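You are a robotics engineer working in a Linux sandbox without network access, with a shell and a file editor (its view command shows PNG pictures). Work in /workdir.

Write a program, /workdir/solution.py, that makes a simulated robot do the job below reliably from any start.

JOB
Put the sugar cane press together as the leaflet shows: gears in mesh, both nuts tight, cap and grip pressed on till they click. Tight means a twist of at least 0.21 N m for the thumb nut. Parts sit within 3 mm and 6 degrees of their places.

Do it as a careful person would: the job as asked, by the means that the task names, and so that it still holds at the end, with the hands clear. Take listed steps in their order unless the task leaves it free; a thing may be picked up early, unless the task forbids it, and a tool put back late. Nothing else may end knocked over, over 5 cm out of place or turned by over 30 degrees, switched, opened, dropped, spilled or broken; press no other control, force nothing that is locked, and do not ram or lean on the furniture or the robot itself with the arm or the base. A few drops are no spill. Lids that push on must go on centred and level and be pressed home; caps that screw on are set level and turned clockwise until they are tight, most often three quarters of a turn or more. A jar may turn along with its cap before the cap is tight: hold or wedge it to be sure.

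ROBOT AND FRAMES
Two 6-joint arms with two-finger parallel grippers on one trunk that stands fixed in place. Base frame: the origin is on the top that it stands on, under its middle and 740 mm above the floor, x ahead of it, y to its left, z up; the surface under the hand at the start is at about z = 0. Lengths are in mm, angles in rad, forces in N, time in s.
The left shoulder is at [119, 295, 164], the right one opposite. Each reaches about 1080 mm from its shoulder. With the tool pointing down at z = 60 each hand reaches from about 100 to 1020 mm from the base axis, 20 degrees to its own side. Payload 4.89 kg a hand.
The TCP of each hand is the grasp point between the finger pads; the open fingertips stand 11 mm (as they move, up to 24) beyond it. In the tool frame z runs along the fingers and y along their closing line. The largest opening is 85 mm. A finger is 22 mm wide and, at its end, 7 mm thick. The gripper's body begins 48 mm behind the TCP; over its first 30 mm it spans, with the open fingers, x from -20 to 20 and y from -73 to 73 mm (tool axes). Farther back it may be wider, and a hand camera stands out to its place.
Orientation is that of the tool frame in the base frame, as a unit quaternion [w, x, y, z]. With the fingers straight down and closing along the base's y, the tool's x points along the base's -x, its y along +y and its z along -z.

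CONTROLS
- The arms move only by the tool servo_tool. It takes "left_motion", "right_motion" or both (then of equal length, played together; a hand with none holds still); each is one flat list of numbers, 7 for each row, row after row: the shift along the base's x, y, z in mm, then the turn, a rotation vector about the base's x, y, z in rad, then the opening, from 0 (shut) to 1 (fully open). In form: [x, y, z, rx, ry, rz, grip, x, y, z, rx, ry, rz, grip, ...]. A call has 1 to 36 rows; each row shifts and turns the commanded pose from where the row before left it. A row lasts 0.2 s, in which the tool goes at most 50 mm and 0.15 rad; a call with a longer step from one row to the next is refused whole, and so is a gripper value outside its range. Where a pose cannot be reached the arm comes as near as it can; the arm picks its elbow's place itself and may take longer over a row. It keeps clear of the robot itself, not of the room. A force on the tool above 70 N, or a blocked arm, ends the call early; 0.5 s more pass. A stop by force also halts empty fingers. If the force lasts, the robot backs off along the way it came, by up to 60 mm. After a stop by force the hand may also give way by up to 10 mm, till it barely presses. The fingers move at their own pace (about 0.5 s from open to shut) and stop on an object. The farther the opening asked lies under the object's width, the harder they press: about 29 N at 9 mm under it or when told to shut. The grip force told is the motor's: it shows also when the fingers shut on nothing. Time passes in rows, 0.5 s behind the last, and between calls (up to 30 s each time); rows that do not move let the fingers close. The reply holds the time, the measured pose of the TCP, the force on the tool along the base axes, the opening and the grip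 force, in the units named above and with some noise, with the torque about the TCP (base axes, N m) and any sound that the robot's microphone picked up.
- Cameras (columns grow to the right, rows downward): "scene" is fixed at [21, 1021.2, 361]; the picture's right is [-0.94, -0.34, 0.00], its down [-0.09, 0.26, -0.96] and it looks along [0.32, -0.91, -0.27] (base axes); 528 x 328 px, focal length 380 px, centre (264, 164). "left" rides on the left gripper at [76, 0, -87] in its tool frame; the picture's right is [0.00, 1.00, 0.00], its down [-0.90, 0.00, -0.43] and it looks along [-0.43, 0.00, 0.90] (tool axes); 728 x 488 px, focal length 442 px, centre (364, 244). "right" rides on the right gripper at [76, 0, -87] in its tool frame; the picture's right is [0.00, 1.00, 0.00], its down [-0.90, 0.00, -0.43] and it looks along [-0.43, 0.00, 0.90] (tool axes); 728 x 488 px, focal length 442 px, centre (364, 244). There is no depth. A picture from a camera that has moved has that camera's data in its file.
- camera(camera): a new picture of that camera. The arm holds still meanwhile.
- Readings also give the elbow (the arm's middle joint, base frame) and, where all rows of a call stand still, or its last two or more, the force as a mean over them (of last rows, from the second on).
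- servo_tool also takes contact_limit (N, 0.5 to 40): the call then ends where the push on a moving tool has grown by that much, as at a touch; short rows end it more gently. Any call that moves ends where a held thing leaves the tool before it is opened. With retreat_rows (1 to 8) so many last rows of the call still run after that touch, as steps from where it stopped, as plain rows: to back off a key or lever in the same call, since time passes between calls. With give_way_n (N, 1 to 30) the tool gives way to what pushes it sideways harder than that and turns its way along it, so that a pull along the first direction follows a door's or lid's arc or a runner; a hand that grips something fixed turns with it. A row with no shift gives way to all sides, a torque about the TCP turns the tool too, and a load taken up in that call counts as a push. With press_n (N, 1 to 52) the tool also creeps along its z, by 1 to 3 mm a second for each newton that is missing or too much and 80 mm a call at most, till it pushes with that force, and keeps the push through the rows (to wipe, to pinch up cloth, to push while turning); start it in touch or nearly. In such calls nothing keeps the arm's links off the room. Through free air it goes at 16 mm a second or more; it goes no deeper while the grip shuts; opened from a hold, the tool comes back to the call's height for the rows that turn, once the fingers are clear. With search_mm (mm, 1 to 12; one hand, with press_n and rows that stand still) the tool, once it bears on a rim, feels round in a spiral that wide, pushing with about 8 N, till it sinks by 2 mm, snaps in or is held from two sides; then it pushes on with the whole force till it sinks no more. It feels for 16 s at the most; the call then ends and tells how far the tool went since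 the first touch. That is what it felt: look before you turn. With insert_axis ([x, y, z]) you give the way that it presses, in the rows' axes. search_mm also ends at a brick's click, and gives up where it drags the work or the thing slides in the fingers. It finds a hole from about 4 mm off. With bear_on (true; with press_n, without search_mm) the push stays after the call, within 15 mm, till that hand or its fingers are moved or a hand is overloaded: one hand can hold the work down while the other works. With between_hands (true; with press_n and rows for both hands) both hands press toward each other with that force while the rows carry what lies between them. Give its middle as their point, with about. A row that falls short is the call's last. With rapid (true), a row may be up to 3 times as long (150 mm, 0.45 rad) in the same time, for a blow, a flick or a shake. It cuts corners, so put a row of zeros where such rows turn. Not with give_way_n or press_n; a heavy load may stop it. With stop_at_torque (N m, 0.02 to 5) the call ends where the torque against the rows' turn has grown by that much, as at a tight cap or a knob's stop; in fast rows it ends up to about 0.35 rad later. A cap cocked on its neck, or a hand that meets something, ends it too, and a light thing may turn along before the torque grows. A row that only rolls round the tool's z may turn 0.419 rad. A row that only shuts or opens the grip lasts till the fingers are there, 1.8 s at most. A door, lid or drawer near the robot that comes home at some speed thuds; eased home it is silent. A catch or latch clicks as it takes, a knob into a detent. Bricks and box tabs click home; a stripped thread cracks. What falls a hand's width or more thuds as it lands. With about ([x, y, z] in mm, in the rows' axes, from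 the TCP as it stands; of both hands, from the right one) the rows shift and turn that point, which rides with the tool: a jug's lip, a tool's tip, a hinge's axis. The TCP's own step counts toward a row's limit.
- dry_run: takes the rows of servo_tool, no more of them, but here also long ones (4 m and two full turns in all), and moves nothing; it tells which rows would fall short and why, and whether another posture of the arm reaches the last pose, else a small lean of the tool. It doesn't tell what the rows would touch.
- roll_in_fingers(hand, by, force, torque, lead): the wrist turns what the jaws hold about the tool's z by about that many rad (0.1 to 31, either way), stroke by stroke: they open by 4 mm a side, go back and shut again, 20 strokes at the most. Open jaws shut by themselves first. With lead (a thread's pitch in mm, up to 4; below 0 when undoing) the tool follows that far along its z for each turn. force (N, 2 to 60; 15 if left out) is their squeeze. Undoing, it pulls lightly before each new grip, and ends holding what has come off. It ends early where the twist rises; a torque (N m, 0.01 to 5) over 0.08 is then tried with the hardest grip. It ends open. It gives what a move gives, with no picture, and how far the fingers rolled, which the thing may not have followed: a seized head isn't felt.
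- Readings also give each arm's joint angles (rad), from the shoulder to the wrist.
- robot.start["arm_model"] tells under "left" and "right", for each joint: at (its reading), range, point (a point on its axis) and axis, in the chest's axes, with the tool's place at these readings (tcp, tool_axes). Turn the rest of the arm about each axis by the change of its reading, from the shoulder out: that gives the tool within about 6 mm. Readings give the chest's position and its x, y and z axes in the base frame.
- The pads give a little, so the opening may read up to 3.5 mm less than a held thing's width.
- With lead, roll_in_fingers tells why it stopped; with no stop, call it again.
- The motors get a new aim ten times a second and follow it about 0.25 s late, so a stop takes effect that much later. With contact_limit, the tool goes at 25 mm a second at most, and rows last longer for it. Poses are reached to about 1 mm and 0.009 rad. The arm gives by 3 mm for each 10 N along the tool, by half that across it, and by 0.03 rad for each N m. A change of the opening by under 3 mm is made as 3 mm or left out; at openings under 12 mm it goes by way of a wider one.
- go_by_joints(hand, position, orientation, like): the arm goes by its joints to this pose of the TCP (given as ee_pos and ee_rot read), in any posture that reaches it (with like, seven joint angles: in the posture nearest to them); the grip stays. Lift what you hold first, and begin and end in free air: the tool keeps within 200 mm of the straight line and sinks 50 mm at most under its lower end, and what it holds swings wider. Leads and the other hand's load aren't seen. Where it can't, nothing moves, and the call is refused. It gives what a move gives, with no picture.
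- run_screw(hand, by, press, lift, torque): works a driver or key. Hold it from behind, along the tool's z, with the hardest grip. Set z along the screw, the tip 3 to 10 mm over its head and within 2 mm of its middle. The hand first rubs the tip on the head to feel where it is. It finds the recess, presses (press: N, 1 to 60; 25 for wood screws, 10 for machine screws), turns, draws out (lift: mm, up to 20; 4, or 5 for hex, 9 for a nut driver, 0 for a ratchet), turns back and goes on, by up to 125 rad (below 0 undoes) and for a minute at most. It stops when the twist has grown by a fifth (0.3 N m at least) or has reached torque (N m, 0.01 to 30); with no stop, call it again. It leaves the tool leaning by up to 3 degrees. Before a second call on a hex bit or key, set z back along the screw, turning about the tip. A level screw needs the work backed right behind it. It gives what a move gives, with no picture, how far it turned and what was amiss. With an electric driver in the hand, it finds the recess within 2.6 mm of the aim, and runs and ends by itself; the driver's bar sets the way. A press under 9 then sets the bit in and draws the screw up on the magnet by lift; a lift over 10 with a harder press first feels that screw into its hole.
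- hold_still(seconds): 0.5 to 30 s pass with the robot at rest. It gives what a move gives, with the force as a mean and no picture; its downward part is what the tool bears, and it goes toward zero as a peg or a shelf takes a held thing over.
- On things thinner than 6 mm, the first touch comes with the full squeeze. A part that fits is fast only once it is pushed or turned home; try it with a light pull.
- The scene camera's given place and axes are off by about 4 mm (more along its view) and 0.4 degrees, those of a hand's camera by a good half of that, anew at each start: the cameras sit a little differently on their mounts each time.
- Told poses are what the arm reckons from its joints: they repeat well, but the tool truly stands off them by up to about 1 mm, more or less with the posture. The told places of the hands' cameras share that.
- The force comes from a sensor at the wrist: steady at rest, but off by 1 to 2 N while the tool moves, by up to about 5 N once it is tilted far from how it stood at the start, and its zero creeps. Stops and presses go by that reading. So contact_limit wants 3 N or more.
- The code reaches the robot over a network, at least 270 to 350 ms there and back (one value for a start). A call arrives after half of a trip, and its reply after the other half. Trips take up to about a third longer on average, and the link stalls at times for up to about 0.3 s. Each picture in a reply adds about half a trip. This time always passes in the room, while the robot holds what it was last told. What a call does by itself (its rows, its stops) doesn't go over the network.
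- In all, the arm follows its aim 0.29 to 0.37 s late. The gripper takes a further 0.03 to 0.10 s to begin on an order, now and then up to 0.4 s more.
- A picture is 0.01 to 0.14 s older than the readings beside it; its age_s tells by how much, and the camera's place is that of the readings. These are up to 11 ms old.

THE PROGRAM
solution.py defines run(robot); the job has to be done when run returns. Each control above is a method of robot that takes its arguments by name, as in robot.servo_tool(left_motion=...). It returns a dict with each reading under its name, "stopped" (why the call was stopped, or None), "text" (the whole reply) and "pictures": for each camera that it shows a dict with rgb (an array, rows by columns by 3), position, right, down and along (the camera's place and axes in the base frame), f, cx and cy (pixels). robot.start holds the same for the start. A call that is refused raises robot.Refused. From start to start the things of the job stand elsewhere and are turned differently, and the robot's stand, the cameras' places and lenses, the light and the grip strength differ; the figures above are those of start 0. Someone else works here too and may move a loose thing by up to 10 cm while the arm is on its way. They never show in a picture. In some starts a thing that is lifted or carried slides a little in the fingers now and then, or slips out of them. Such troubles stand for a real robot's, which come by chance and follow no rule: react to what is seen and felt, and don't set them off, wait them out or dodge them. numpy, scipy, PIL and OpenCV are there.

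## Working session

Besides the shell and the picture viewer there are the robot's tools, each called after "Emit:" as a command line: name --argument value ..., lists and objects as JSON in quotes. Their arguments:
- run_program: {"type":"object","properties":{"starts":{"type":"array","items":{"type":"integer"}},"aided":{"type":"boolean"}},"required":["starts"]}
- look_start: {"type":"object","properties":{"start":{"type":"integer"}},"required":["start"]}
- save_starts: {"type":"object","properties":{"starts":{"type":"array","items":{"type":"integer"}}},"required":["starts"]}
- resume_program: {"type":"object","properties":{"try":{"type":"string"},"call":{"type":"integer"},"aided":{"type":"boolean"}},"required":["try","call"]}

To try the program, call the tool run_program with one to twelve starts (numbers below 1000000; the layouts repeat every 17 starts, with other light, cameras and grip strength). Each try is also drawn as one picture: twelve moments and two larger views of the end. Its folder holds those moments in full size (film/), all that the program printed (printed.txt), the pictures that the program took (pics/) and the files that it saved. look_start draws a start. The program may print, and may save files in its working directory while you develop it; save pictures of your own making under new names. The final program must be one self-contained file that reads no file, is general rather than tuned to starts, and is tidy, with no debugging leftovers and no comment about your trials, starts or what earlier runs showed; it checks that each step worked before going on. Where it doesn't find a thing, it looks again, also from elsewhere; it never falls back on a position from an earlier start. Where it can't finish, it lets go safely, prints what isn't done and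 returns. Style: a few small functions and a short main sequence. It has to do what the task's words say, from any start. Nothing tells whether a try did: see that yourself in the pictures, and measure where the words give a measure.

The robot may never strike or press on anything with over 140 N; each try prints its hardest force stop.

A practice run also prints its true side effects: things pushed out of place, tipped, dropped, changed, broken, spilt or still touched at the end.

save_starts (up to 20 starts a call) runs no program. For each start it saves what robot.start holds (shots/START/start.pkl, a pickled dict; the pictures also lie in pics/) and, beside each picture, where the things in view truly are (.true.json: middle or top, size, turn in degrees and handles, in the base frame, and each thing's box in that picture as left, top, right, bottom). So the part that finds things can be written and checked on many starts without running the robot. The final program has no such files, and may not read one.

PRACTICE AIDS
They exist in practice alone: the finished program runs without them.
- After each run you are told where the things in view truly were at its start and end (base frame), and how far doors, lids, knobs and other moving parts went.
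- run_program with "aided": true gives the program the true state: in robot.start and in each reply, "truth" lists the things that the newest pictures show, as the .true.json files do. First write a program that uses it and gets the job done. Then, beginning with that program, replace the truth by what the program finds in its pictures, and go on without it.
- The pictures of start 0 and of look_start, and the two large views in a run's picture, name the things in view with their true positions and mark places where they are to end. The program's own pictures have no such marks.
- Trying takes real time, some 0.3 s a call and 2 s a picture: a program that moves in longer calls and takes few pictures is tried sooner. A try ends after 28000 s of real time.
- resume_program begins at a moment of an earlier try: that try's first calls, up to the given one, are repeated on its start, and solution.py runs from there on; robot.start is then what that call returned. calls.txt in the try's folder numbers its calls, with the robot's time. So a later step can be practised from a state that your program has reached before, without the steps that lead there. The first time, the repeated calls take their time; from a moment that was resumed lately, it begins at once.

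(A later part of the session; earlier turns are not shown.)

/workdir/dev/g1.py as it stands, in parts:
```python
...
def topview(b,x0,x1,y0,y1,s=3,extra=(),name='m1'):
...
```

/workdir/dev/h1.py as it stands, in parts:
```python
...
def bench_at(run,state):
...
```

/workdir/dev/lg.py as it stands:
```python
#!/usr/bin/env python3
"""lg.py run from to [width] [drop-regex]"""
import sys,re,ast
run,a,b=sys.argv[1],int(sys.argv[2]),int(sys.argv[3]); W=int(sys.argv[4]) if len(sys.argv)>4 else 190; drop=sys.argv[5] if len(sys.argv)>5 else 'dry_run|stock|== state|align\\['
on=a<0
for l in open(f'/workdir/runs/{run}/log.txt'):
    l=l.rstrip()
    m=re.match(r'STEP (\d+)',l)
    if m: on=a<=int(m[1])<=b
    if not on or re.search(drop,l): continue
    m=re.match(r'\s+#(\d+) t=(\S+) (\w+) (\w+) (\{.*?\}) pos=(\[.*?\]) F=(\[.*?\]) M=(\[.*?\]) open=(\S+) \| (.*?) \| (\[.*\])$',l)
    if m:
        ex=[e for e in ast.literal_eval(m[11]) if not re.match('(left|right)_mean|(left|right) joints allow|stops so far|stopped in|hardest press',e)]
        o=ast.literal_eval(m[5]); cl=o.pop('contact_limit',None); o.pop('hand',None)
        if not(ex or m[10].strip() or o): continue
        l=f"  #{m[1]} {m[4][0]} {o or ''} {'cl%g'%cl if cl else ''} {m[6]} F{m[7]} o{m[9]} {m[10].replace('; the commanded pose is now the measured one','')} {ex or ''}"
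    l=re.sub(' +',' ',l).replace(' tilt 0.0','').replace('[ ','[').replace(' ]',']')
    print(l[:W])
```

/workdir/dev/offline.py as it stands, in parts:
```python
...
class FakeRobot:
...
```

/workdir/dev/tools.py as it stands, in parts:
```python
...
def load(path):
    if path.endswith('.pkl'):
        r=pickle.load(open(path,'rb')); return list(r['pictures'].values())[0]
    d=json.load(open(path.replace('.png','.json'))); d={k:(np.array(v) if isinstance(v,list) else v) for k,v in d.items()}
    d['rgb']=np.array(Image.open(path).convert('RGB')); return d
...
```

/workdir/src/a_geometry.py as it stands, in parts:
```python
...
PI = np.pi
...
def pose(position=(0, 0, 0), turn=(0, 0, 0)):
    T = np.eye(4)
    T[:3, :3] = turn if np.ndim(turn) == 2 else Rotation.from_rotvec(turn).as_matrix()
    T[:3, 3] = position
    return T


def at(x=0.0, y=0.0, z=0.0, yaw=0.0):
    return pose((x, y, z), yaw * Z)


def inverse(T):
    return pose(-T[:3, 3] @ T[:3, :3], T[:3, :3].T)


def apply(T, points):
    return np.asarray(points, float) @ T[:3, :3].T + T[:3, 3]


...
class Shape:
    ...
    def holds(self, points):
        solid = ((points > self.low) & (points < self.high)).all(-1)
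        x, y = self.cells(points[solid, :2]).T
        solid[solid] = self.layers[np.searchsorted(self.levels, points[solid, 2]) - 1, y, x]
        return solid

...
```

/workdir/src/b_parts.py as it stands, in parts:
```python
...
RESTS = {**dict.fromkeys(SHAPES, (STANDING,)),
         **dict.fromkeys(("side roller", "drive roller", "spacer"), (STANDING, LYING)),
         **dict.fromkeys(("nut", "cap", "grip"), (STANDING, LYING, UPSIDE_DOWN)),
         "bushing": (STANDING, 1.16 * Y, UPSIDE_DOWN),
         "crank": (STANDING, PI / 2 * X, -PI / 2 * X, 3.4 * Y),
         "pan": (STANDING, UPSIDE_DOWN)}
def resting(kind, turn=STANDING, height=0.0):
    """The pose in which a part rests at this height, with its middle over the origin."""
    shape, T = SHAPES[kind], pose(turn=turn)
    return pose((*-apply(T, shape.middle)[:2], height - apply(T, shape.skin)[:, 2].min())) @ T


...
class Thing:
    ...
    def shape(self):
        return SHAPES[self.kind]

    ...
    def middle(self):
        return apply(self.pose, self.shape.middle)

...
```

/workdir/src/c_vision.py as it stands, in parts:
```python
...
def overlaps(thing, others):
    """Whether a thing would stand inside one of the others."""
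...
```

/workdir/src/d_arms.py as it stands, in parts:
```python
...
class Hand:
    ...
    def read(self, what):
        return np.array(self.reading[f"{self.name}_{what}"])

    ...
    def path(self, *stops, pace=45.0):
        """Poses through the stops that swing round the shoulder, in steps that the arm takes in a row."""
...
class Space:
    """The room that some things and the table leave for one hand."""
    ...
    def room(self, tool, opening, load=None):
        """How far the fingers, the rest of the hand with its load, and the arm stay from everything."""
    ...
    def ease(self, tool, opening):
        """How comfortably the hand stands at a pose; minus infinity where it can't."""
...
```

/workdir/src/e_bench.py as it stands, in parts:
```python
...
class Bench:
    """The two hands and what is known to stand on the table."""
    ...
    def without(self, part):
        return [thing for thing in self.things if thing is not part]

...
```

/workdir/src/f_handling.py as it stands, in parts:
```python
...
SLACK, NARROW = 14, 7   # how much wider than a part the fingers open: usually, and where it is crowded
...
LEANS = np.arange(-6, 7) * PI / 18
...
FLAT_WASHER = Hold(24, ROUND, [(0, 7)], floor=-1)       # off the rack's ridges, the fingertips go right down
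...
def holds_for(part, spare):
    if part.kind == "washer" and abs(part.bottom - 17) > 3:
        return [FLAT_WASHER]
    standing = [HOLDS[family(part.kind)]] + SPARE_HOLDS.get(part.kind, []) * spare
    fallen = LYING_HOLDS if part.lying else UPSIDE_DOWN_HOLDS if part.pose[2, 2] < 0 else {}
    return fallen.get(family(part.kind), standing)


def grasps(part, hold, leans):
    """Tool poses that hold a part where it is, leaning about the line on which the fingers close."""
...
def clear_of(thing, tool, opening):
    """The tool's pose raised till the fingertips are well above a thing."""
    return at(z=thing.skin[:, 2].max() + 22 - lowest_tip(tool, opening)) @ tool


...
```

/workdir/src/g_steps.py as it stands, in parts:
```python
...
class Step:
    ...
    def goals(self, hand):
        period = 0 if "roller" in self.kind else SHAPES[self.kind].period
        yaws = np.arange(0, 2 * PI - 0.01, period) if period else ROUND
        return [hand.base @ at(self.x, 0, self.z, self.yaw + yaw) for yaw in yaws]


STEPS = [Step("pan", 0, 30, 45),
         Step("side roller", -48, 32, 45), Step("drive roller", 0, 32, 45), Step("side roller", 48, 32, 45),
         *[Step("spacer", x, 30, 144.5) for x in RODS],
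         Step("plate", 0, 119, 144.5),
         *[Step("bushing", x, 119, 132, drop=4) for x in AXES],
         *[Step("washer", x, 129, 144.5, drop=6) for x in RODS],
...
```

View /workdir/runs/032_start25/film.png

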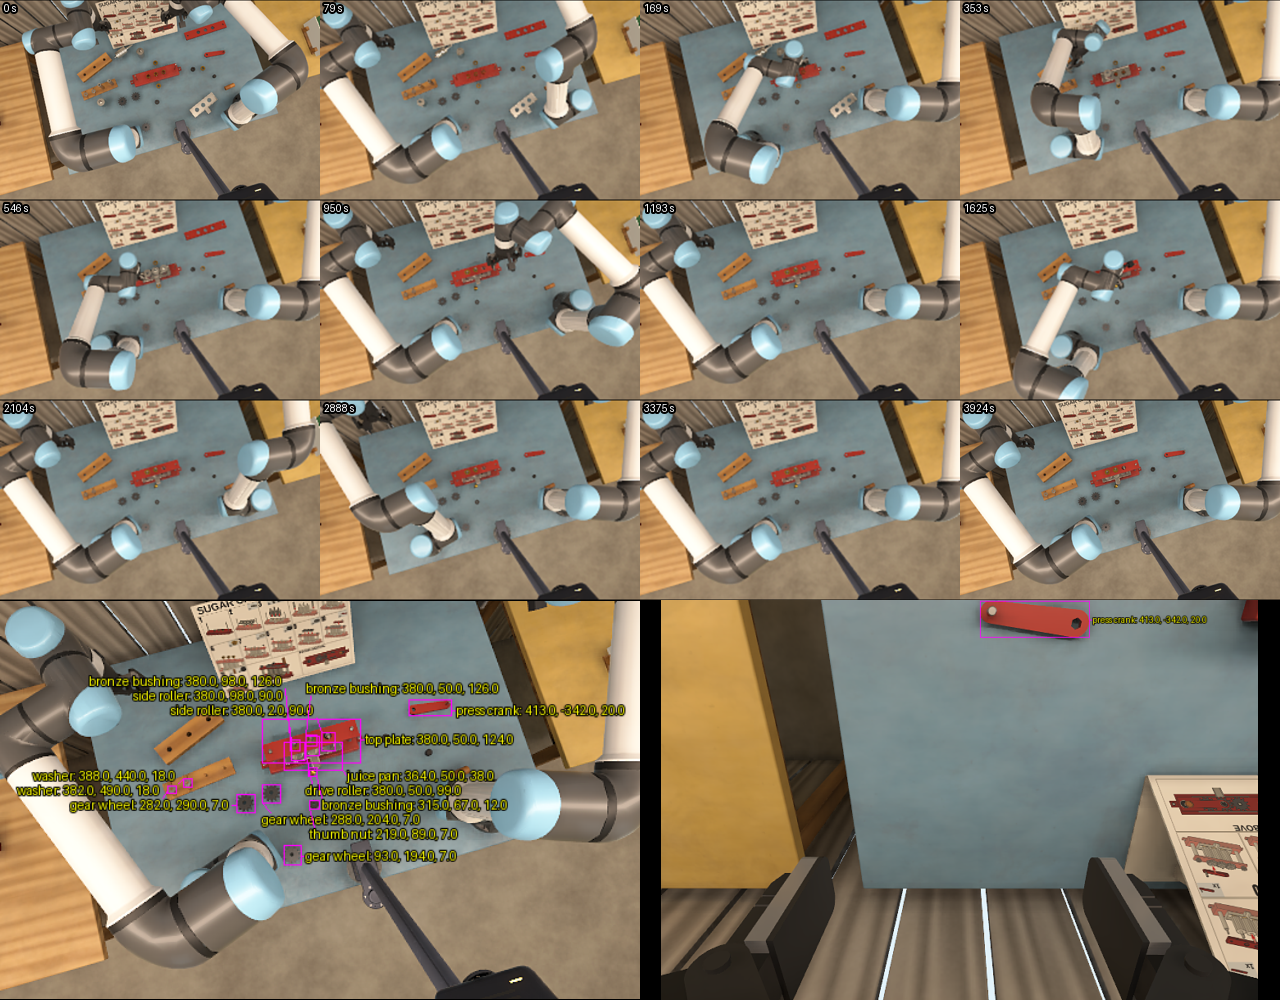

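```bash
cd /workdir; grep -a -n "dry_run" runs/032_start29/log.txt | cut -c1-230 | sed -n 1,12p; grep -a -c dry_run runs/032_start29/log.txt; grep -a -c dry_run runs/032_start25/log.txt; ls runs/032_start29 runs/032_start25 | head -100 | tr '\n' ' '; python3 dev/lg.py 026_start12 1 3 220 | grep -E "plan|Trying|STEP"; grep -a "stock" runs/032_start29/log.txt | head -24 | cut -c1-100
```

```text
113:   #160 dry_run: left hand would fall short: row 10, 11, 12 (row 10: the arm would meet the robot's body; short by 16.0 mm and 0.07 rad; another posture of the arm reaches the last pose)
114:   #161 dry_run: left hand would fall short: row 11, 12 (row 11: the arm would meet the robot's body; short by 33.0 mm and 0.0 rad; another posture of the arm reaches the last pose)
115:   #162 dry_run: left hand would fall short: row 10, 11, 12 (row 10: the arm would meet the robot's body; short by 16.0 mm and 0.07 rad; another posture of the arm reaches the last pose)
116:   #163 dry_run: left hand would fall short: row 11, 12 (row 11: the arm would meet the robot's body; short by 33.0 mm and 0.0 rad; another posture of the arm reaches the last pose)
4
0
runs/032_start25: calls.txt film film.png log.txt pics pics.pkl printed.txt shots0.png solution.py state0.pkl state1.pkl state2.pkl state3.pkl state4.pkl state5.pkl state6.pkl state7.pkl state8.pkl state9.pkl stock1058.pkl stock1124.pkl stock1190.pkl stock1256.pkl stock1322.pkl stock1388.pkl stock1454.pkl stock1520.pkl stock1586.pkl stock1652.pkl stock1718.pkl stock1784.pkl stock1850.pkl stock1916.pkl stock1982.pkl stock2048.pkl stock2114.pkl stock523.pkl stock596.pkl stock662.pkl stock728.pkl stock794.pkl stock860.pkl stock90.pkl stock926.pkl stock992.pkl  runs/032_start29: calls.txt film film.png log.txt pics pics.pkl printed.txt shots0.png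 solution.py state0.pkl state1.pkl state2.pkl state3.pkl stock1003.pkl stock1057.pkl stock1134.pkl stock1211.pkl stock1288.pkl stock1365.pkl stock1419.pkl stock1473.pkl stock1602.pkl stock1656.pkl stock1710.pkl stock1764.pkl stock1818.pkl stock297.pkl stock370.pkl stock443.pkl stock517.pkl stock571.pkl stock625.pkl stock679.pkl stock733.pkl stock787.pkl stock841.pkl stock895.pkl stock90.pkl stock949.pkl STEP 1 side roller -48
 #127 plan left side roller mid [583.85 435.7 58.] yaw 0.0 from [524.09 0.03 111.51 0. 0. 0.03] room [25. 25. 36.44] to [380.26 98.04 143.51] [0. 0. 0.04] room [25. 25. inf] 133cpu
STEP 2 drive roller 0
 plan: none ['drive roller mid [180.24 356.91 67.] yaw 0.0'] 142cpu
 plan: none ['drive roller mid [180.24 356.91 67.] yaw 0.0'] 142cpu
 #220 plan left drive roller mid [180.24 356.91 67.] yaw 0.0 from [300.06 -0.36 112.35 -0.64 -0.06 0.28] room [25. 25. inf] to [237.51 102.49 112.35] [-0.63 -0.12 0.05] room [25. 25. inf] 147cpu
 #240 plan left drive roller mid [230. 110. 67.] yaw -40.1 from [353.38 -1.07 111.51 0. 0. 0.02] room [25. 25. inf] to [380.17 50.04 143.51] [0. 0. 0.21] room [14.41 25. inf] 150cpu
STEP 3 side roller 48
 plan: none [] 160cpu
 plan: none [] 160cpu
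 plan: none ['side roller mid [629.24 290.92 22.78] yaw 17.4 tilt 90.0'] 161cpu
 plan: none ['side roller mid [629.24 290.92 22.78] yaw 17.4 tilt 90.0'] 162cpu
 #276 plan left side roller mid [629.24 290.92 22.78] yaw 17.4 tilt 90.0 from [424.4 -0.29 34.24 0.54 0.09 -0.36] room [1.6 9.46 35.34] to [518.07 -39.15 34.24] [0.09 -0.54 1.15] room [13.51 25. inf] 209cpu
 plan: none [] 218cpu
 plan: none [] 218cpu
 #303 plan right side roller mid [515. -70. 22.78] yaw -90.0 tilt 90.0 from [485.66 0.36 33.28 0.22 0.6 -1.47] room [11.82 25. inf] to [405.5 -245. 82.81] [-0.73 0.24 0.05] room [25. 25. inf] 227cpu
 #322 plan right side roller mid [395. -245. 58.] yaw 180.0 from [378.05 0.48 111.51 0. -0. 0.12] room [25. 25. inf] to [380.24 1.67 143.51] [0. 0. -0.91] room [22.6 25. inf] 234cpu
  #90 take_stock  24 views 63s
   stock plate mid [ 613.05 -336.33    5.  ] yaw 63.2 tilt 0.0 
   stock holder mid [511.09 367.44  10.  ] yaw 93.1 tilt 0.0 
   stock rack mid [392.51 395.35   8.5 ] yaw -90.4 tilt 0.0 
   stock pan mid [ 414.84 -208.86    7.25] yaw -67.8 tilt 0.0 
   stock crank mid [ 111.95 -120.79   19.75] yaw -138.5 tilt 0.0 
   stock drive roller mid [179.65 356.54  67.  ] yaw 0.0 tilt 0.0 
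   stock side roller mid [583.11 435.93  58.  ] yaw 0.0 tilt 0.0 
   stock side roller mid [628.73 290.97  22.78] yaw 17.1 tilt 90.0 
   stock gear mid [304.29 598.2    7.  ] yaw -1.7 tilt 0.0 
   stock gear mid [144.96  33.71   7.  ] yaw 4.4 tilt 0.0 
   stock gear mid [303.72 379.93   7.  ] yaw -2.2 tilt 0.0 
   stock washer mid [393.33 480.64  18.  ] yaw 0.0 tilt 0.0 
   stock washer mid [392.89 430.55  18.  ] yaw 0.0 tilt 0.0 
   stock spacer mid [392.08 310.47  52.5 ] yaw 0.0 tilt 0.0 
   stock spacer mid [392.53 370.44  52.5 ] yaw 0.0 tilt 0.0 
   stock grip mid [ 159.8  -260.18   12.47] yaw 7.0 tilt 90.0 
   stock bushing mid [230.34   5.69   7.  ] yaw 0.0 tilt 0.0 
   stock bushing mid [ 407.3  -426.22    7.  ] yaw 0.0 tilt 0.0 
   stock bushing mid [275.05 194.64   7.  ] yaw 0.0 tilt 0.0 
   stock cap mid [566.34  31.1    8.  ] yaw 0.0 tilt 0.0 
   stock nut mid [506.61 157.78   7.  ] yaw 0.0 tilt 0.0 
   stock nut mid [499.86  49.6    7.  ] yaw 0.0 tilt 0.0 
  #297 take_stock roller 20 views 30s
```

```bash
cd /workdir; cat > dev/n2.py <<'EOF'
import sys,re; sys.argv=sys.argv[:1]
exec(open('/workdir/dev/g1.py').read())
def bench_stock(run,n):
    st=pickle.load(open(f'/workdir/runs/{run}/stock{n}.pkl','rb')); b=Bench(FakeRobot())
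    for g in('fixed','built','loose'): setattr(b,g,[Thing(*t) for t in st[g]])
    for h,(c,m,bs,g) in zip(b.hands,st['hands']):
        h.correction,h.mounts,h.base=c,[m],bs
        h.reading=dict(h.reading); h.reading[h.name+'_ee_pos']=[500,430*h.side,410]
    b.use=lambda h:None
    return b,st
EOF
cat > /tmp/t.py <<'EOF'
exec(open('/workdir/dev/n2.py').read())
b,st=bench_at('032_start29','state3')
print([ (t.kind,t.pose[:3,3]) for t in b.fixed])
r=[t for t in b.loose if 'roller' in t.kind][0]; print(r.pose)
topview(b,350,900,50,600,s=1.5,name='m1')
b,st=bench_stock('032_start25',523); topview(b,220,440,-60,160,s=3.75,name='m2')
b,st=bench_stock('032_start25',596); topview(b,220,440,-60,160,s=3.75,name='m3')
Image.fromarray(np.hstack([np.array(Image.open(f'/workdir/pics/m{k}.png')) for k in (1,2,3)])).save('/workdir/pics/m.png')
EOF
python3 /tmp/t.py
```

```text
[('post', array([0., 0., 0.])), ('post', array([ 59.9, 420.2,   0. ])), ('post', array([  59.9, -419.8,    0. ])), ('leaflet', array([614.,  52.,   0.]))]
[[  0.    -0.29   0.96 573.28]
 [  0.     0.96   0.29 273.95]
 [ -1.     0.     0.    22.78]
 [  0.     0.     0.     1.  ]]
```

View /workdir/pics/m.png

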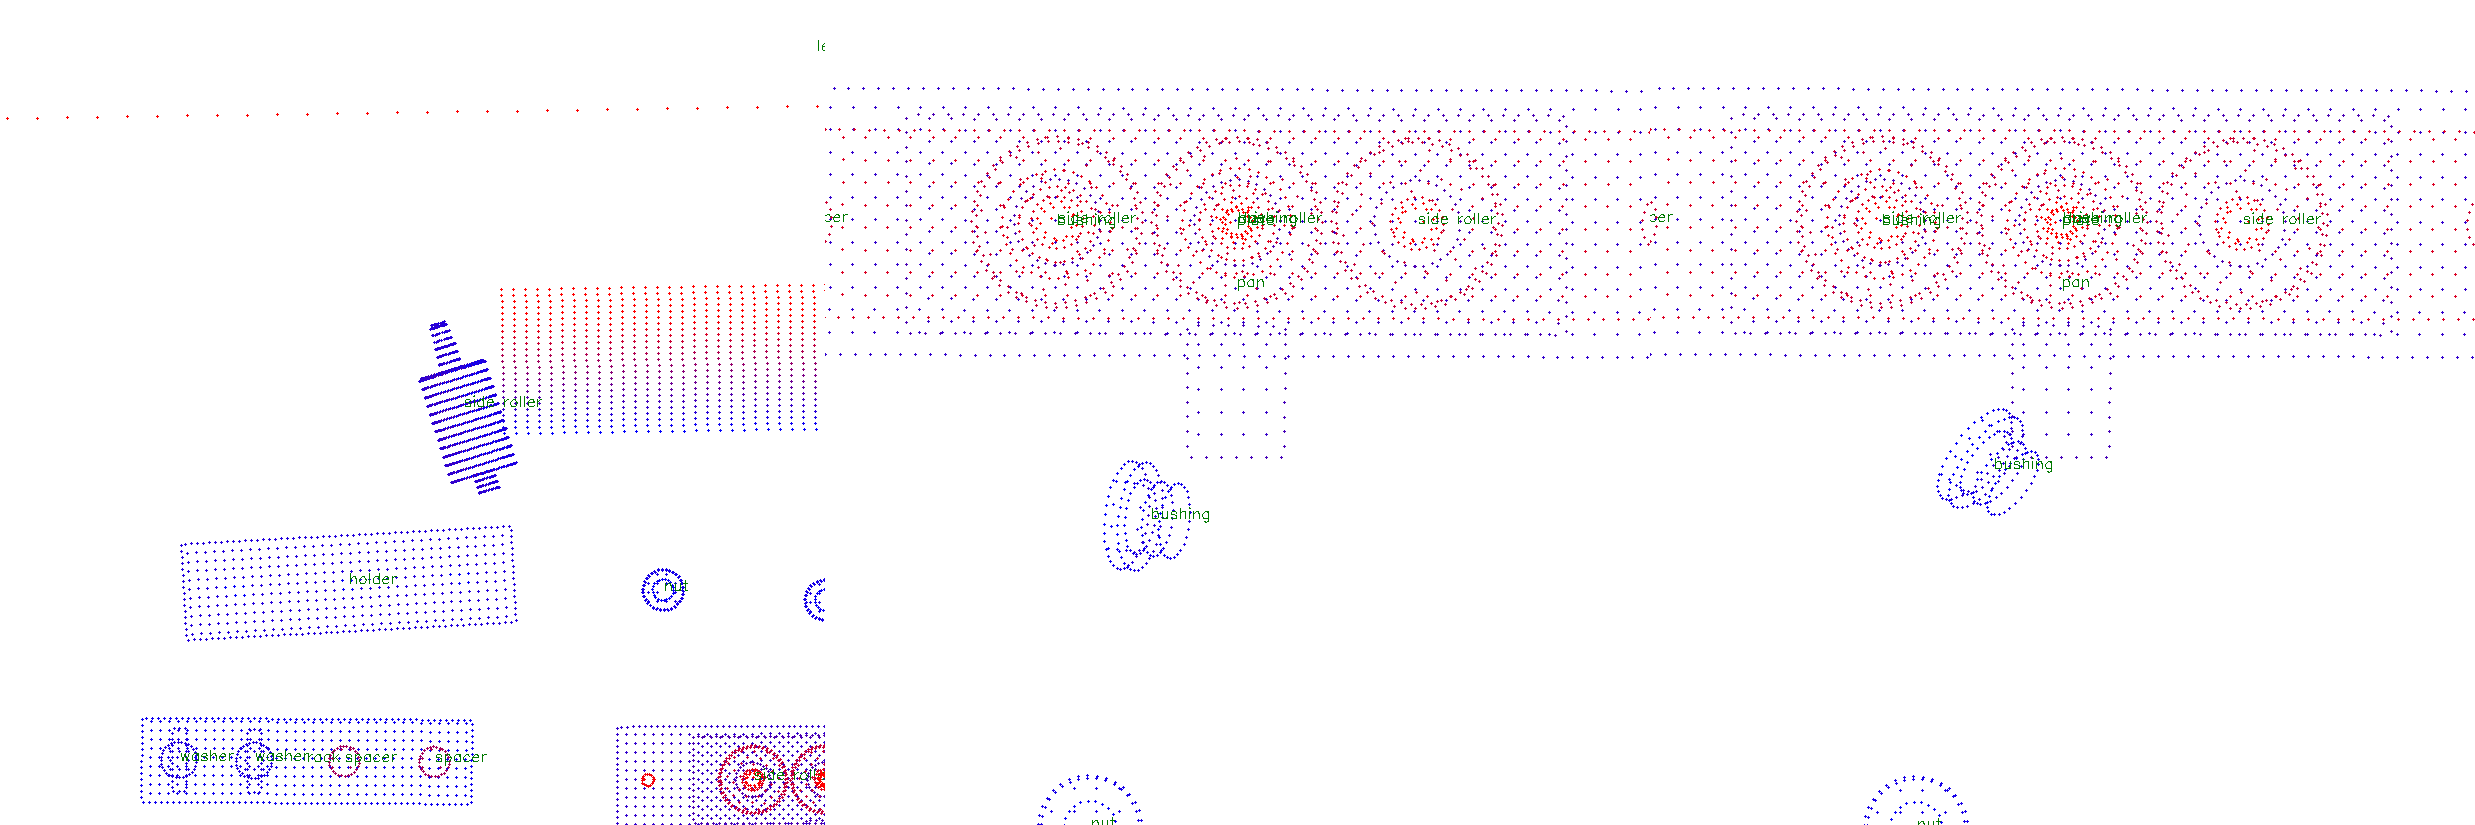

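View /workdir/runs/032_start29/film.png

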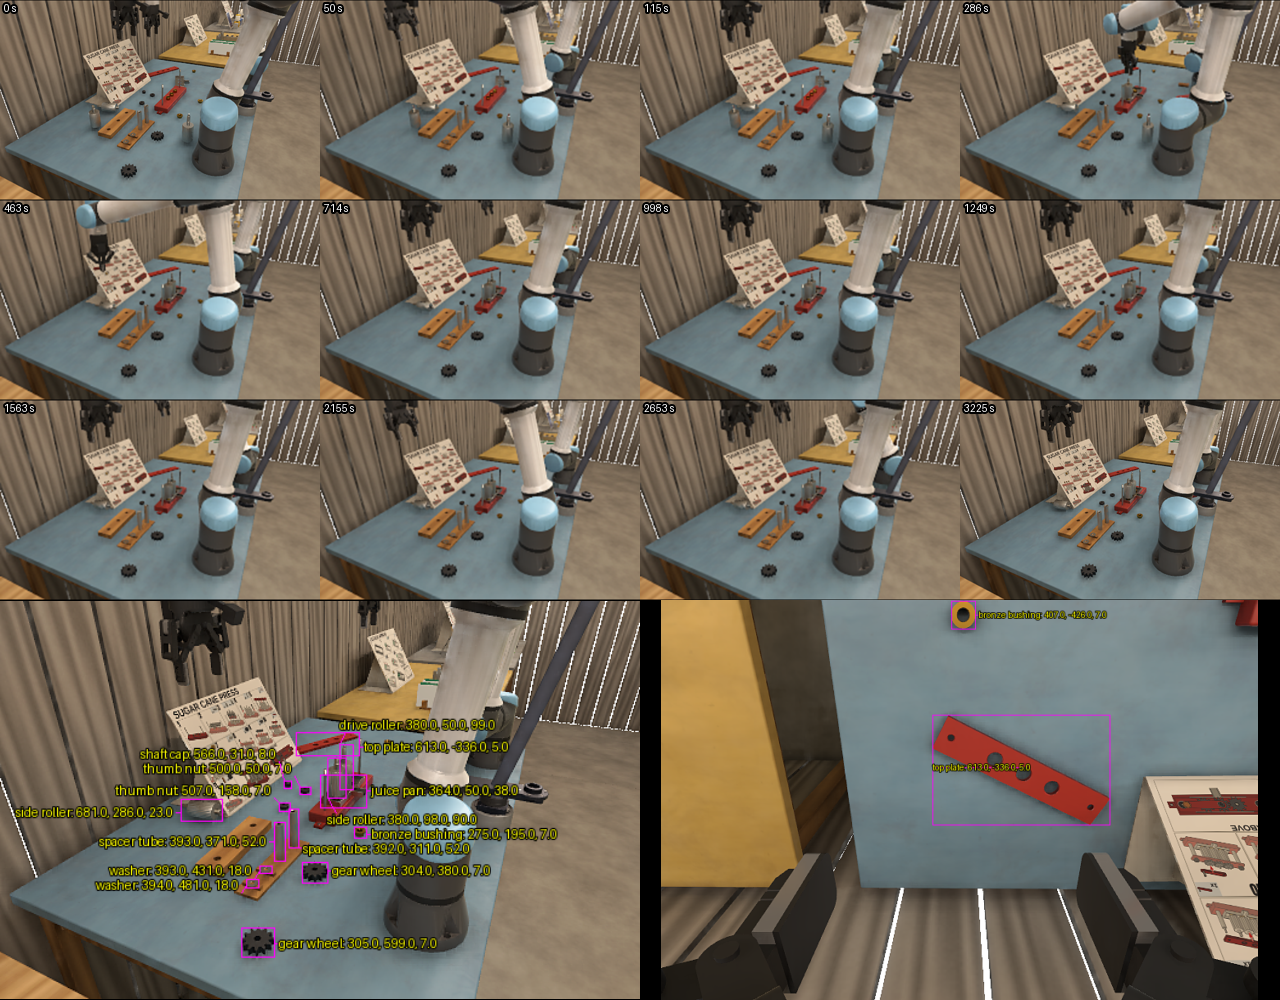

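```bash
cd /workdir
for r in 032_start25 032_start26 032_start27 032_start30 026_start17 026_start10 026_start16 026_start20 026_start21 026_start15 026_start8 026_start12 027_start18 027_start19 027_start22 027_start23 024_start11 024_start14 024_start13 024_start9; do grep -a -E "examine|left the tool|slipped|   new " runs/$r/log.txt | awk -v r=$r '/examine/{e=$0} /left the tool/{match($0,/pos=\[[^]]*\]/); p=substr($0,RSTART,RLENGTH)} /slipped/{s=1} /new /{if(s){match(e,/examine [a-z ]* mid \[[^]]*\]/); print r, substr(e,RSTART+8,RLENGTH-8), p, "->", substr($0,8,70); s=0}}' | sed 's/  */ /g'; done; grep -a -A3 "STEP 1 side" runs/032_start28/log.txt | cut -c1-100; grep -a "servo_tool" runs/032_start28/log.txt | sed -n 8,22p | cut -c1-160
```

```text
032_start25 bushing mid [312.13 52.82 7. ] pos=[291.9, 55.2, 130.3] -> bushing mid [301.82 73.15 12.07] yaw 82.7 tilt 66.5 
032_start26 side roller mid [485.33 314.66 58. ] pos=[483.9, 308.5, 281.0] -> side roller mid [487.23 314.63 58. ] yaw 0.0 tilt 0.0 
032_start26 spacer mid [313.21 236.8 51.97] pos=[312.8, 237.2, 200.2] -> spacer mid [313.75 236.11 51.28] yaw 0.0 tilt 0.0 
032_start26 plate mid [ 447.74 -231.38 5. ] pos=[447.2, -231.8, 197.6] -> plate mid [ 442.53 -231.78 5. ] yaw 86.4 tilt 0.0 
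032_start26 nut mid [424.72 -95.13 7. ] pos=[356.3, 33.6, 196.0] -> nut mid [387.75 -10.32 7. ] yaw 0.0 tilt 0.0 
032_start26 crank mid [ 226.65 -462.09 19.75] pos=[238.8, -515.4, 190.2] -> crank mid [ 239.26 -459.57 19.75] yaw -71.5 tilt 0.0 
032_start26 crank mid [ 364.43 -289.18 19.75] pos=[345.3, -321.5, 152.3] -> crank mid [ 353.91 -327.02 19.75] yaw 41.1 tilt 0.0 
032_start27 spacer mid [328.86 410.78 54.8 ] pos=[331.7, 412.1, 203.8] -> spacer mid [328.77 410.42 55.24] yaw 0.0 tilt 0.0 
032_start27 gear mid [464.29 663.62 7. ] pos=[379.5, 198.1, 208.4] -> gear mid [385.81 204.05 152.69] yaw -76.4 tilt 37.1 
032_start27 gear mid [529.66 244.57 7. ] pos=[529.5, 244.6, 156.0] -> gear mid [538.4 253.25 7. ] yaw -0.4 tilt 0.0 
032_start30 plate mid [ 539.37 -398.23 5. ] pos=[488.6, -193.6, 238.7] -> bushing mid [ 501.4 -224.9 12.07] yaw 130.1 tilt 66.5 
032_start30 crank mid [ 454.33 -484.43 19.75] pos=[436.0, -516.8, 165.8] -> crank mid [ 420.78 -521.3 19.75] yaw 69.5 tilt 0.0 
026_start17 plate mid [ 563.7 -138.23 5. ] pos=[563.4, -138.4, 136.4] -> plate mid [ 556.68 -139.89 5. ] yaw 93.8 tilt 0.0 true [557.0, -13
026_start17 bushing mid [469.09 66.4 7. ] pos=[467.9, 66.2, 197.9] -> bushing mid [471.4 162.79 12.07] yaw 115.0 tilt 66.5 true [471.0, 16
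026_start17 bushing mid [543.07 107.59 12.07] pos=[515.0, -23.2, 98.0] -> bushing mid [529.51 -60.27 7. ] yaw 180.0 tilt 180.0 true [529.0, -
026_start17 grip mid [ 393.26 -405.69 12.47] pos=[456.7, -237.4, 68.2] -> grip mid [ 484.06 -271.06 12.47] yaw -47.0 tilt 90.0 true [484.0, -2
026_start17 grip mid [ 483.62 -270.61 12.47] pos=[438.1, -255.2, 207.4] -> grip mid [ 434.3 -465.94 12.47] yaw 91.2 tilt 90.0 true [434.0, -46
026_start10 spacer mid [328.99 410.17 54.02] pos=[331.3, 411.3, 233.0] -> spacer mid [241.06 431.15 9.97] yaw 112.6 tilt 90.0 true [238.0, 429
026_start20 crank mid [ 179.44 -564.48 19.75] pos=[217.4, -595.5, 200.4] -> crank mid [ 136.56 -648.06 19.75] yaw 35.6 tilt 0.0 true [137.0, -64
026_start21 drive roller mid [477.32 -97.71 67. ] pos=[476.7, -97.4, 216.0] -> drive roller mid [476.77 -97.14 67. ] yaw 0.0 tilt 0.0 true [476.0, 
026_start8 plate mid [ 576.75 -332.06 5. ] pos=[571.9, -287.3, 238.5] -> plate mid [ 586.35 -326.14 5. ] yaw 99.9 tilt 0.0 true [586.0, -32
024_start14 spacer mid [357.31 232.77 52.29] pos=[357.0, 232.9, 225.4] -> spacer mid [357.38 232.39 52.25] yaw 0.0 tilt 0.0 true [357.0, 233.0,
024_start14 nut mid [567.81 114.69 7. ] pos=[379.7, 68.2, 191.5] -> nut mid [611.8 56.51 12.94] yaw 0.0 tilt 0.0 
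024_start13 pan mid [ 413.58 -386.36 7.25] pos=[437.4, -409.3, 140.1] -> grip mid [ 619.19 -349.42 12.47] yaw -153.7 tilt 90.0 
024_start13 plate mid [ 539.08 -397.7 5. ] pos=[502.3, -224.1, 239.0] -> grip mid [ 711.87 -705.97 12.47] yaw -179.9 tilt 90.0 
STEP 1 side roller -48
   #125 t=232.9 servo_tool right {} pos=[500.2, -429.9, 410.1] F=[0.6, 0.1, -0.1] M=[0.0, 0.08, 0.01
  #128 plan left side roller mid [229.04 131.27  58.  ] yaw 0.0 tilt 0.0 from [334.71  -1.04 111.51 
   #129 t=235.9 servo_tool left {} pos=[500.5, 430.5, 410.5] F=[0.2, -0.7, 1.1] M=[0.13, 0.04, 0.01]
   #15 t=23.2 servo_tool left {} pos=[449.9, 330.1, 395.5] F=[-1.3, -0.7, 0.1] M=[0.09, -0.18, -0.02] open=85.1 |  | ['left_mean force=[-1.32, -0.07, -0.09]', '
   #18 t=26.6 servo_tool left {} pos=[299.9, 289.8, 395.3] F=[-0.7, -0.7, 0.2] M=[0.1, -0.11, 0.0] open=85.1 |  | ['left_mean force=[-1.31, -0.59, -0.36]', 'rig
   #21 t=30.4 servo_tool left {} pos=[290.2, 299.7, 230.4] F=[-2.0, -1.7, -0.8] M=[0.13, -0.08, -0.15] open=85.1 |  | ['left_mean force=[-1.95, -1.52, -1.39]', 
   #24 t=34.2 servo_tool left {} pos=[260.0, 70.2, 229.3] F=[-1.7, -1.2, -1.0] M=[0.1, -0.02, -0.09] open=85.1 |  | ['left_mean force=[-2.15, -2.51, -1.02]', 'r
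   #27 t=37.9 servo_tool left {} pos=[300.2, 59.8, 395.3] F=[-0.9, -0.5, -0.1] M=[0.07, -0.12, -0.02] open=85.1 |  | ['left_mean force=[-0.81, -0.61, 0.45]', 'r
   #30 t=41.4 servo_tool left {} pos=[450.0, 60.1, 394.4] F=[-0.9, -0.9, 0.2] M=[0.09, -0.12, -0.01] open=85.1 |  | ['left_mean force=[-0.3, -0.81, 0.27]', 'rig
   #33 t=44.5 servo_tool left {} pos=[548.1, 100.2, 395.4] F=[-1.2, -0.3, -0.2] M=[0.03, -0.14, 0.02] open=85.1 |  | ['left_mean force=[-0.75, -0.09, 0.18]', 'r
   #36 t=48.4 servo_tool left {} pos=[547.2, 380.2, 394.6] F=[-0.4, -0.9, -0.5] M=[0.11, -0.02, 0.0] open=85.1 |  | ['left_mean force=[-0.65, -0.06, -0.59]', 'r
   #39 t=51.5 servo_tool left {} pos=[500.5, 429.7, 409.5] F=[0.1, -0.2, -0.1] M=[0.05, 0.0, 0.02] open=85.1 |  | ['left_mean force=[0.3, 0.23, -0.26]', 'right_
   #40 t=53.0 servo_tool right {} pos=[500.3, -430.2, 410.0] F=[0.2, 0.2, -0.6] M=[-0.03, 0.04, 0.01] open=85.1 |  | ['left_mean force=[0.08, -0.22, 0.04]', 'ri
   #42 t=55.6 servo_tool right {} pos=[449.5, -330.0, 395.3] F=[0.6, 0.0, 0.0] M=[0.03, 0.07, 0.02] open=85.1 |  | ['left_mean force=[0.07, -0.29, 0.1]', 'right
   #45 t=59.0 servo_tool right {} pos=[300.1, -289.7, 394.4] F=[0.9, 0.1, 0.1] M=[0.02, 0.1, 0.02] open=85.1 |  | ['left_mean force=[0.08, -0.11, -0.02]', 'righ
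   #48 t=62.7 servo_tool right {} pos=[290.4, -300.0, 230.6] F=[0.4, 0.6, 2.0] M=[-0.04, -0.23, 0.1] open=85.1 |  | ['left_mean force=[-0.06, -0.21, 0.08]', 'ri
   #51 t=66.6 servo_tool right {} pos=[259.9, -69.9, 229.6] F=[0.6, 0.2, 1.7] M=[0.01, -0.18, 0.03] open=85.1 |  | ['left_mean force=[0.01, -0.31, 0.04]', 'righ
   #54 t=70.3 servo_tool right {} pos=[299.8, -60.2, 395.5] F=[0.5, 0.0, -0.1] M=[0.01, 0.04, 0.0] open=85.1 |  | ['left_mean force=[0.03, -0.26, -0.04]', 'righ
```

```bash
cd /workdir; cat > dev/mc.py <<'EOF'
"""Monte Carlo: can a fallen part be taken? usage: mc.py make | mc.py test [only failures of last]"""
import sys; MODE=sys.argv[1:]
exec(open('/workdir/dev/n2.py').read())
RUNS=['032_start%d'%k for k in(24,26,27,28,30,31)]+['027_start%d'%k for k in(18,19,22,23)]+['026_start%d'%k for k in(12,15,16,17,20,21)]
def touches(t,others):
    for o in others:
        if o.kind=='leaflet':
            if o.shape.holds(apply(inverse(o.pose),t.skin+.3*Z)).any(): return True
        elif np.linalg.norm(o.middle[:2]-t.middle[:2])<320 and (o.shape.holds(apply(inverse(o.pose),t.skin+.3*Z)).any() or t.shape.holds(apply(inverse(t.pose),o.skin+.3*Z)).any() or overlaps(t,[o])): return True
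    return False
def make(N=1200):
    rng=np.random.default_rng(1); cases=[]
    while len(cases)<N:
        run,k=RUNS[rng.integers(len(RUNS))],rng.integers(20)
        try: b,st=bench_at(run,f'state{k}')
        except FileNotFoundError: continue
        step=STEPS[k]; parts=[i for i,t in enumerate(b.loose) if t.kind==step.kind]
        if not parts: continue
        i=parts[rng.integers(len(parts))]; part=b.loose[i]; goal=step.goals(b.hands[0])[0][:2,3]
        s=0 if rng.random()<.65 else min(1,rng.random()*1.4); drop=part.middle[:2]*(1-s)+goal*s
        rests=RESTS[step.kind]; turn=rests[rng.integers(len(rests))]; spread=60 if (turn.any() or step.kind in('nut','bushing','cap')) else 25
        d=rng.normal(size=2)*spread; yaw=rng.uniform(0,2*PI); others=b.without(part); best=None
        for f in np.linspace(0,1,2+int(np.linalg.norm(d)/2)):
            t=Thing(step.kind,at(*(drop+f*d),0,yaw)@resting(step.kind,turn))
            if not touches(t,others):
                if best is None and f>0: best=t if f>.999 else False; continue
                best=t
            elif best: break
        if best and -40<best.middle[0]<790 and abs(best.middle[1])<730: cases.append((run,k,i,best.pose))
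    pickle.dump(cases,open('/workdir/dev/mc_cases.pkl','wb'))
def load(case):
    run,k,i,T=case; b,st=bench_at(run,f'state{k}'); b.loose[i].pose=T.copy(); return b,b.loose[i]
def takeable(b,part):
    for slack in (NARROW,):
        for hand in sorted(b.hands,key=lambda h:-h.side*part.middle[1]):
            space=Space(hand,b.without(part))
            for hold in holds_for(part,True):
                for tool in grasps(part,hold,sorted(LEANS,key=abs)):
                    o=hold.width+slack
                    if space.ease(at(z=3*(hold is FLAT_WASHER))@tool,o)>-np.inf and min(space.room(T,o).min() for T in hand.path(clear_of(part,tool,o),tool,pace=8)[:-1])>=1: return True
    return False
def why(b,part):
    d=[(cKDTree(o.skin).query(part.skin)[0].min(),o.kind) for o in b.without(part)]; return ' '.join(f'{k}:{x:.0f}' for x,k in sorted(d)[:2])
if MODE[:1]==['make']: make()
if MODE[:1]==['test']:
    cases=pickle.load(open('/workdir/dev/mc_cases.pkl','rb')); idx=pickle.load(open('/workdir/dev/mc_bad.pkl','rb')) if len(MODE)>1 else range(len(cases)); bad=[]
    for j in idx:
        b,part=load(cases[j])
        if not takeable(b,part): bad.append(j); print(j,cases[j][0][4:],part.kind,part.middle[:2].round(),'tilt',round(np.degrees(np.arccos(part.pose[2,2]))),why(b,part),flush=True)
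    print(len(bad),'of',len(cases))
    if len(MODE)==1: pickle.dump(bad,open('/workdir/dev/mc_bad.pkl','wb'))
EOF
time python3 dev/mc.py make; time python3 dev/mc.py test > /tmp/mc.txt; sort -k3,4 /tmp/mc.txt | cut -c1-90 | head -150
```

```text
108 start31 bushing [ 328. -147.] tilt 66 base:2 pan:15
137 start20 bushing [ 429. -175.] tilt 66 base:2 pan:13
47 start15 bushing [ 198. -293.] tilt 66 grip:2 post:100
51 start15 bushing [ 320. -163.] tilt 66 base:12 pan:32
35 start27 bushing [231. 354.] tilt 66 gear:1 rack:65
1 start22 bushing [425.  52.] tilt 66 base:5 spacer:37
93 start15 cap [ 87. -10.] tilt 90 post:2 pan:223
15 start26 cap [217.   1.] tilt 90 pan:10 base:17
85 start18 cap [427.   5.] tilt 0 base:2 pan:18
148 start12 cap [429.  29.] tilt 90 base:2 pan:16
30 start31 nut [431. -15.] tilt 0 base:2 pan:18
49 start21 washer [359. 380.] tilt 0 rack:1 washer:33
real	2m29.626s
user	2m29.263s
sys	0m0.240s
/workdir/dev/mc.py:49: RuntimeWarning: invalid value encountered in arccos
  if not takeable(b,part): bad.append(j); print(j,cases[j][0][4:],part.kind,part.middle[:2].round(),'tilt',round(np.degrees(np.arccos(part.pose[2,2]))),why(b,part),flush=True)
Traceback (most recent call last):
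  File "/workdir/dev/mc.py", line 49, in <module>
    if not takeable(b,part): bad.append(j); print(j,cases[j][0][4:],part.kind,part.middle[:2].round(),'tilt',round(np.degrees(np.arccos(part.pose[2,2]))),why(b,part),flush=True)
                                                                                                             ~~~~~^^^^^^^^^^^^^^^^^^^^^^^^^^^^^^^^^^^^^^^
ValueError: cannot convert float NaN to integer

real	0m28.240s
user	0m27.125s
sys	0m1.275s
```

```bash
cd /workdir; sed -i 's/np.arccos(part.pose\[2,2\])/tilt_between(part.pose,np.eye(4))/' dev/mc.py; time python3 dev/mc.py test > /tmp/mc.txt; sort -k3,3 -k1,1n /tmp/mc.txt | cut -c1-90 | sed 's/start//; s/  */ /g' | head -150
```

```text
82 of 1200
1 22 bushing [425. 52.] tilt 66 base:5 spacer:37
35 27 bushing [231. 354.] tilt 66 gear:1 rack:65
47 15 bushing [ 198. -293.] tilt 66 grip:2 post:100
51 15 bushing [ 320. -163.] tilt 66 base:12 pan:32
108 31 bushing [ 328. -147.] tilt 66 base:2 pan:15
137 20 bushing [ 429. -175.] tilt 66 base:2 pan:13
179 26 bushing [229. 60.] tilt 0 base:2 pan:17
191 15 bushing [295. -62.] tilt 66 pan:13 base:34
195 19 bushing [440. 33.] tilt 66 base:9 pan:19
237 26 bushing [228. 141.] tilt 66 base:1 spacer:34
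389 16 bushing [333. 23.] tilt 66 base:2 pan:7
424 22 bushing [ 322. -132.] tilt 66 crank:5 base:8
429 19 bushing [316. 13.] tilt 180 bushing:2 base:14
515 12 bushing [321. 24.] tilt 180 base:9 pan:16
540 30 bushing [431. -53.] tilt 180 base:1 pan:19
577 15 bushing [ 151. -445.] tilt 66 post:3 crank:81
578 17 bushing [428. 149.] tilt 66 base:1 pan:13
590 24 bushing [596. -60.] tilt 66 leaflet:2 gear:145
593 19 bushing [328. -2.] tilt 180 base:1 pan:16
606 27 bushing [145. 475.] tilt 66 post:11 rack:134
613 12 bushing [324. 56.] tilt 0 base:6 pan:16
618 27 bushing [276. 339.] tilt 66 gear:1 rack:37
791 19 bushing [329. 6.] tilt 180 base:1 pan:16
860 31 bushing [ 83. -36.] tilt 66 post:1 gear:113
893 15 bushing [ 136. -373.] tilt 66 post:2 grip:98
901 17 bushing [322. 12.] tilt 66 base:8 pan:16
1020 19 bushing [329. -16.] tilt 0 base:2 pan:16
1024 23 bushing [329. -16.] tilt 180 base:1 crank:2
1028 23 bushing [ 268. -113.] tilt 180 grip:1 crank:21
1035 18 bushing [ 388. -203.] tilt 180 base:0 spacer:23
1117 26 bushing [230. 109.] tilt 0 base:2 pan:22
1182 22 bushing [431. -84.] tilt 66 base:1 pan:12
15 26 cap [217. 1.] tilt 90 pan:10 base:17
85 18 cap [427. 5.] tilt 0 base:2 pan:18
93 15 cap [ 87. -10.] tilt 90 post:2 pan:223
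148 12 cap [429. 29.] tilt 90 base:2 pan:16
151 26 cap [233. -36.] tilt 0 base:2 pan:17
296 18 cap [426. 25.] tilt 180 base:1 pan:16
330 26 cap [232. -76.] tilt 90 base:3 pan:17
386 20 cap [ 427. -166.] tilt 0 base:1 pan:18
388 31 cap [322. -87.] tilt 90 base:15 pan:21
507 18 cap [428. 44.] tilt 180 base:2 pan:17
522 20 cap [ 333. -180.] tilt 180 base:2 pan:15
655 23 cap [427. -25.] tilt 0 base:1 pan:17
718 30 cap [326. -59.] tilt 180 base:9 pan:14
804 17 cap [88. 8.] tilt 180 post:1 pan:223
827 30 cap [330. -79.] tilt 0 base:4 pan:16
859 20 cap [ 604. -232.] tilt 90 leaflet:1 base:177
872 18 cap [426. -18.] tilt 180 base:1 pan:16
895 18 cap [426. 66.] tilt 180 base:1 pan:27
1120 20 cap [ 428. -134.] tilt 180 base:2 pan:17
1129 20 cap [ 430. -261.] tilt 180 base:4 pan:26
1132 19 cap [333. -75.] tilt 0 base:1 pan:18
1170 12 cap [610. 21.] tilt 180 leaflet:1 base:184
604 19 crank [ 207. -116.] tilt 90 cap:1 post:100
915 15 crank [ 269. -118.] tilt 90 base:7 pan:17
1106 31 gear [317. 2.] tilt 0 base:1 pan:18
30 31 nut [431. -15.] tilt 0 base:2 pan:18
256 23 nut [ 427. -169.] tilt 90 base:2 pan:26
259 27 nut [330. 141.] tilt 180 base:1 pan:16
302 15 nut [ 426. -100.] tilt 90 base:1 pan:10
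304 16 nut [431. 54.] tilt 90 base:2 pan:13
350 27 nut [333. 206.] tilt 90 base:2 pan:12
470 31 nut [ 571. -164.] tilt 180 crank:1 leaflet:34
517 20 nut [ 331. -182.] tilt 0 base:2 pan:17
555 15 nut [ 430. -144.] tilt 0 base:1 pan:18
665 16 nut [430. -8.] tilt 180 base:1 pan:21
780 24 nut [430. 38.] tilt 180 base:1 pan:21
844 16 nut [ 311. -207.] tilt 90 grip:2 crank:66
853 24 nut [432. 46.] tilt 90 base:2 pan:16
1070 26 nut [ 42. 329.] tilt 90 post:2 gear:102
1113 28 nut [380. -45.] tilt 90 base:1 pan:13
1122 24 nut [428. 45.] tilt 90 base:1 pan:15
1157 31 nut [430. -52.] tilt 0 base:2 pan:18
1162 24 nut [428. 45.] tilt 90 base:2 pan:15
273 17 spacer [387. 211.] tilt 90 base:1 rack:5
567 12 spacer [467. 339.] tilt 90 holder:2 rack:36
914 18 spacer [400. 108.] tilt 90 base:4 nut:20
49 21 washer [359. 380.] tilt 0 rack:1 washer:33
669 16 washer [393. 201.] tilt 0 base:1 spacer:31
672 24 washer [ 331. -126.] tilt 0 base:2 crank:18
1110 26 washer [266. 396.] tilt 0 rack:1 gear:15
real	3m16.027s
user	3m9.740s
sys	0m6.428s
```

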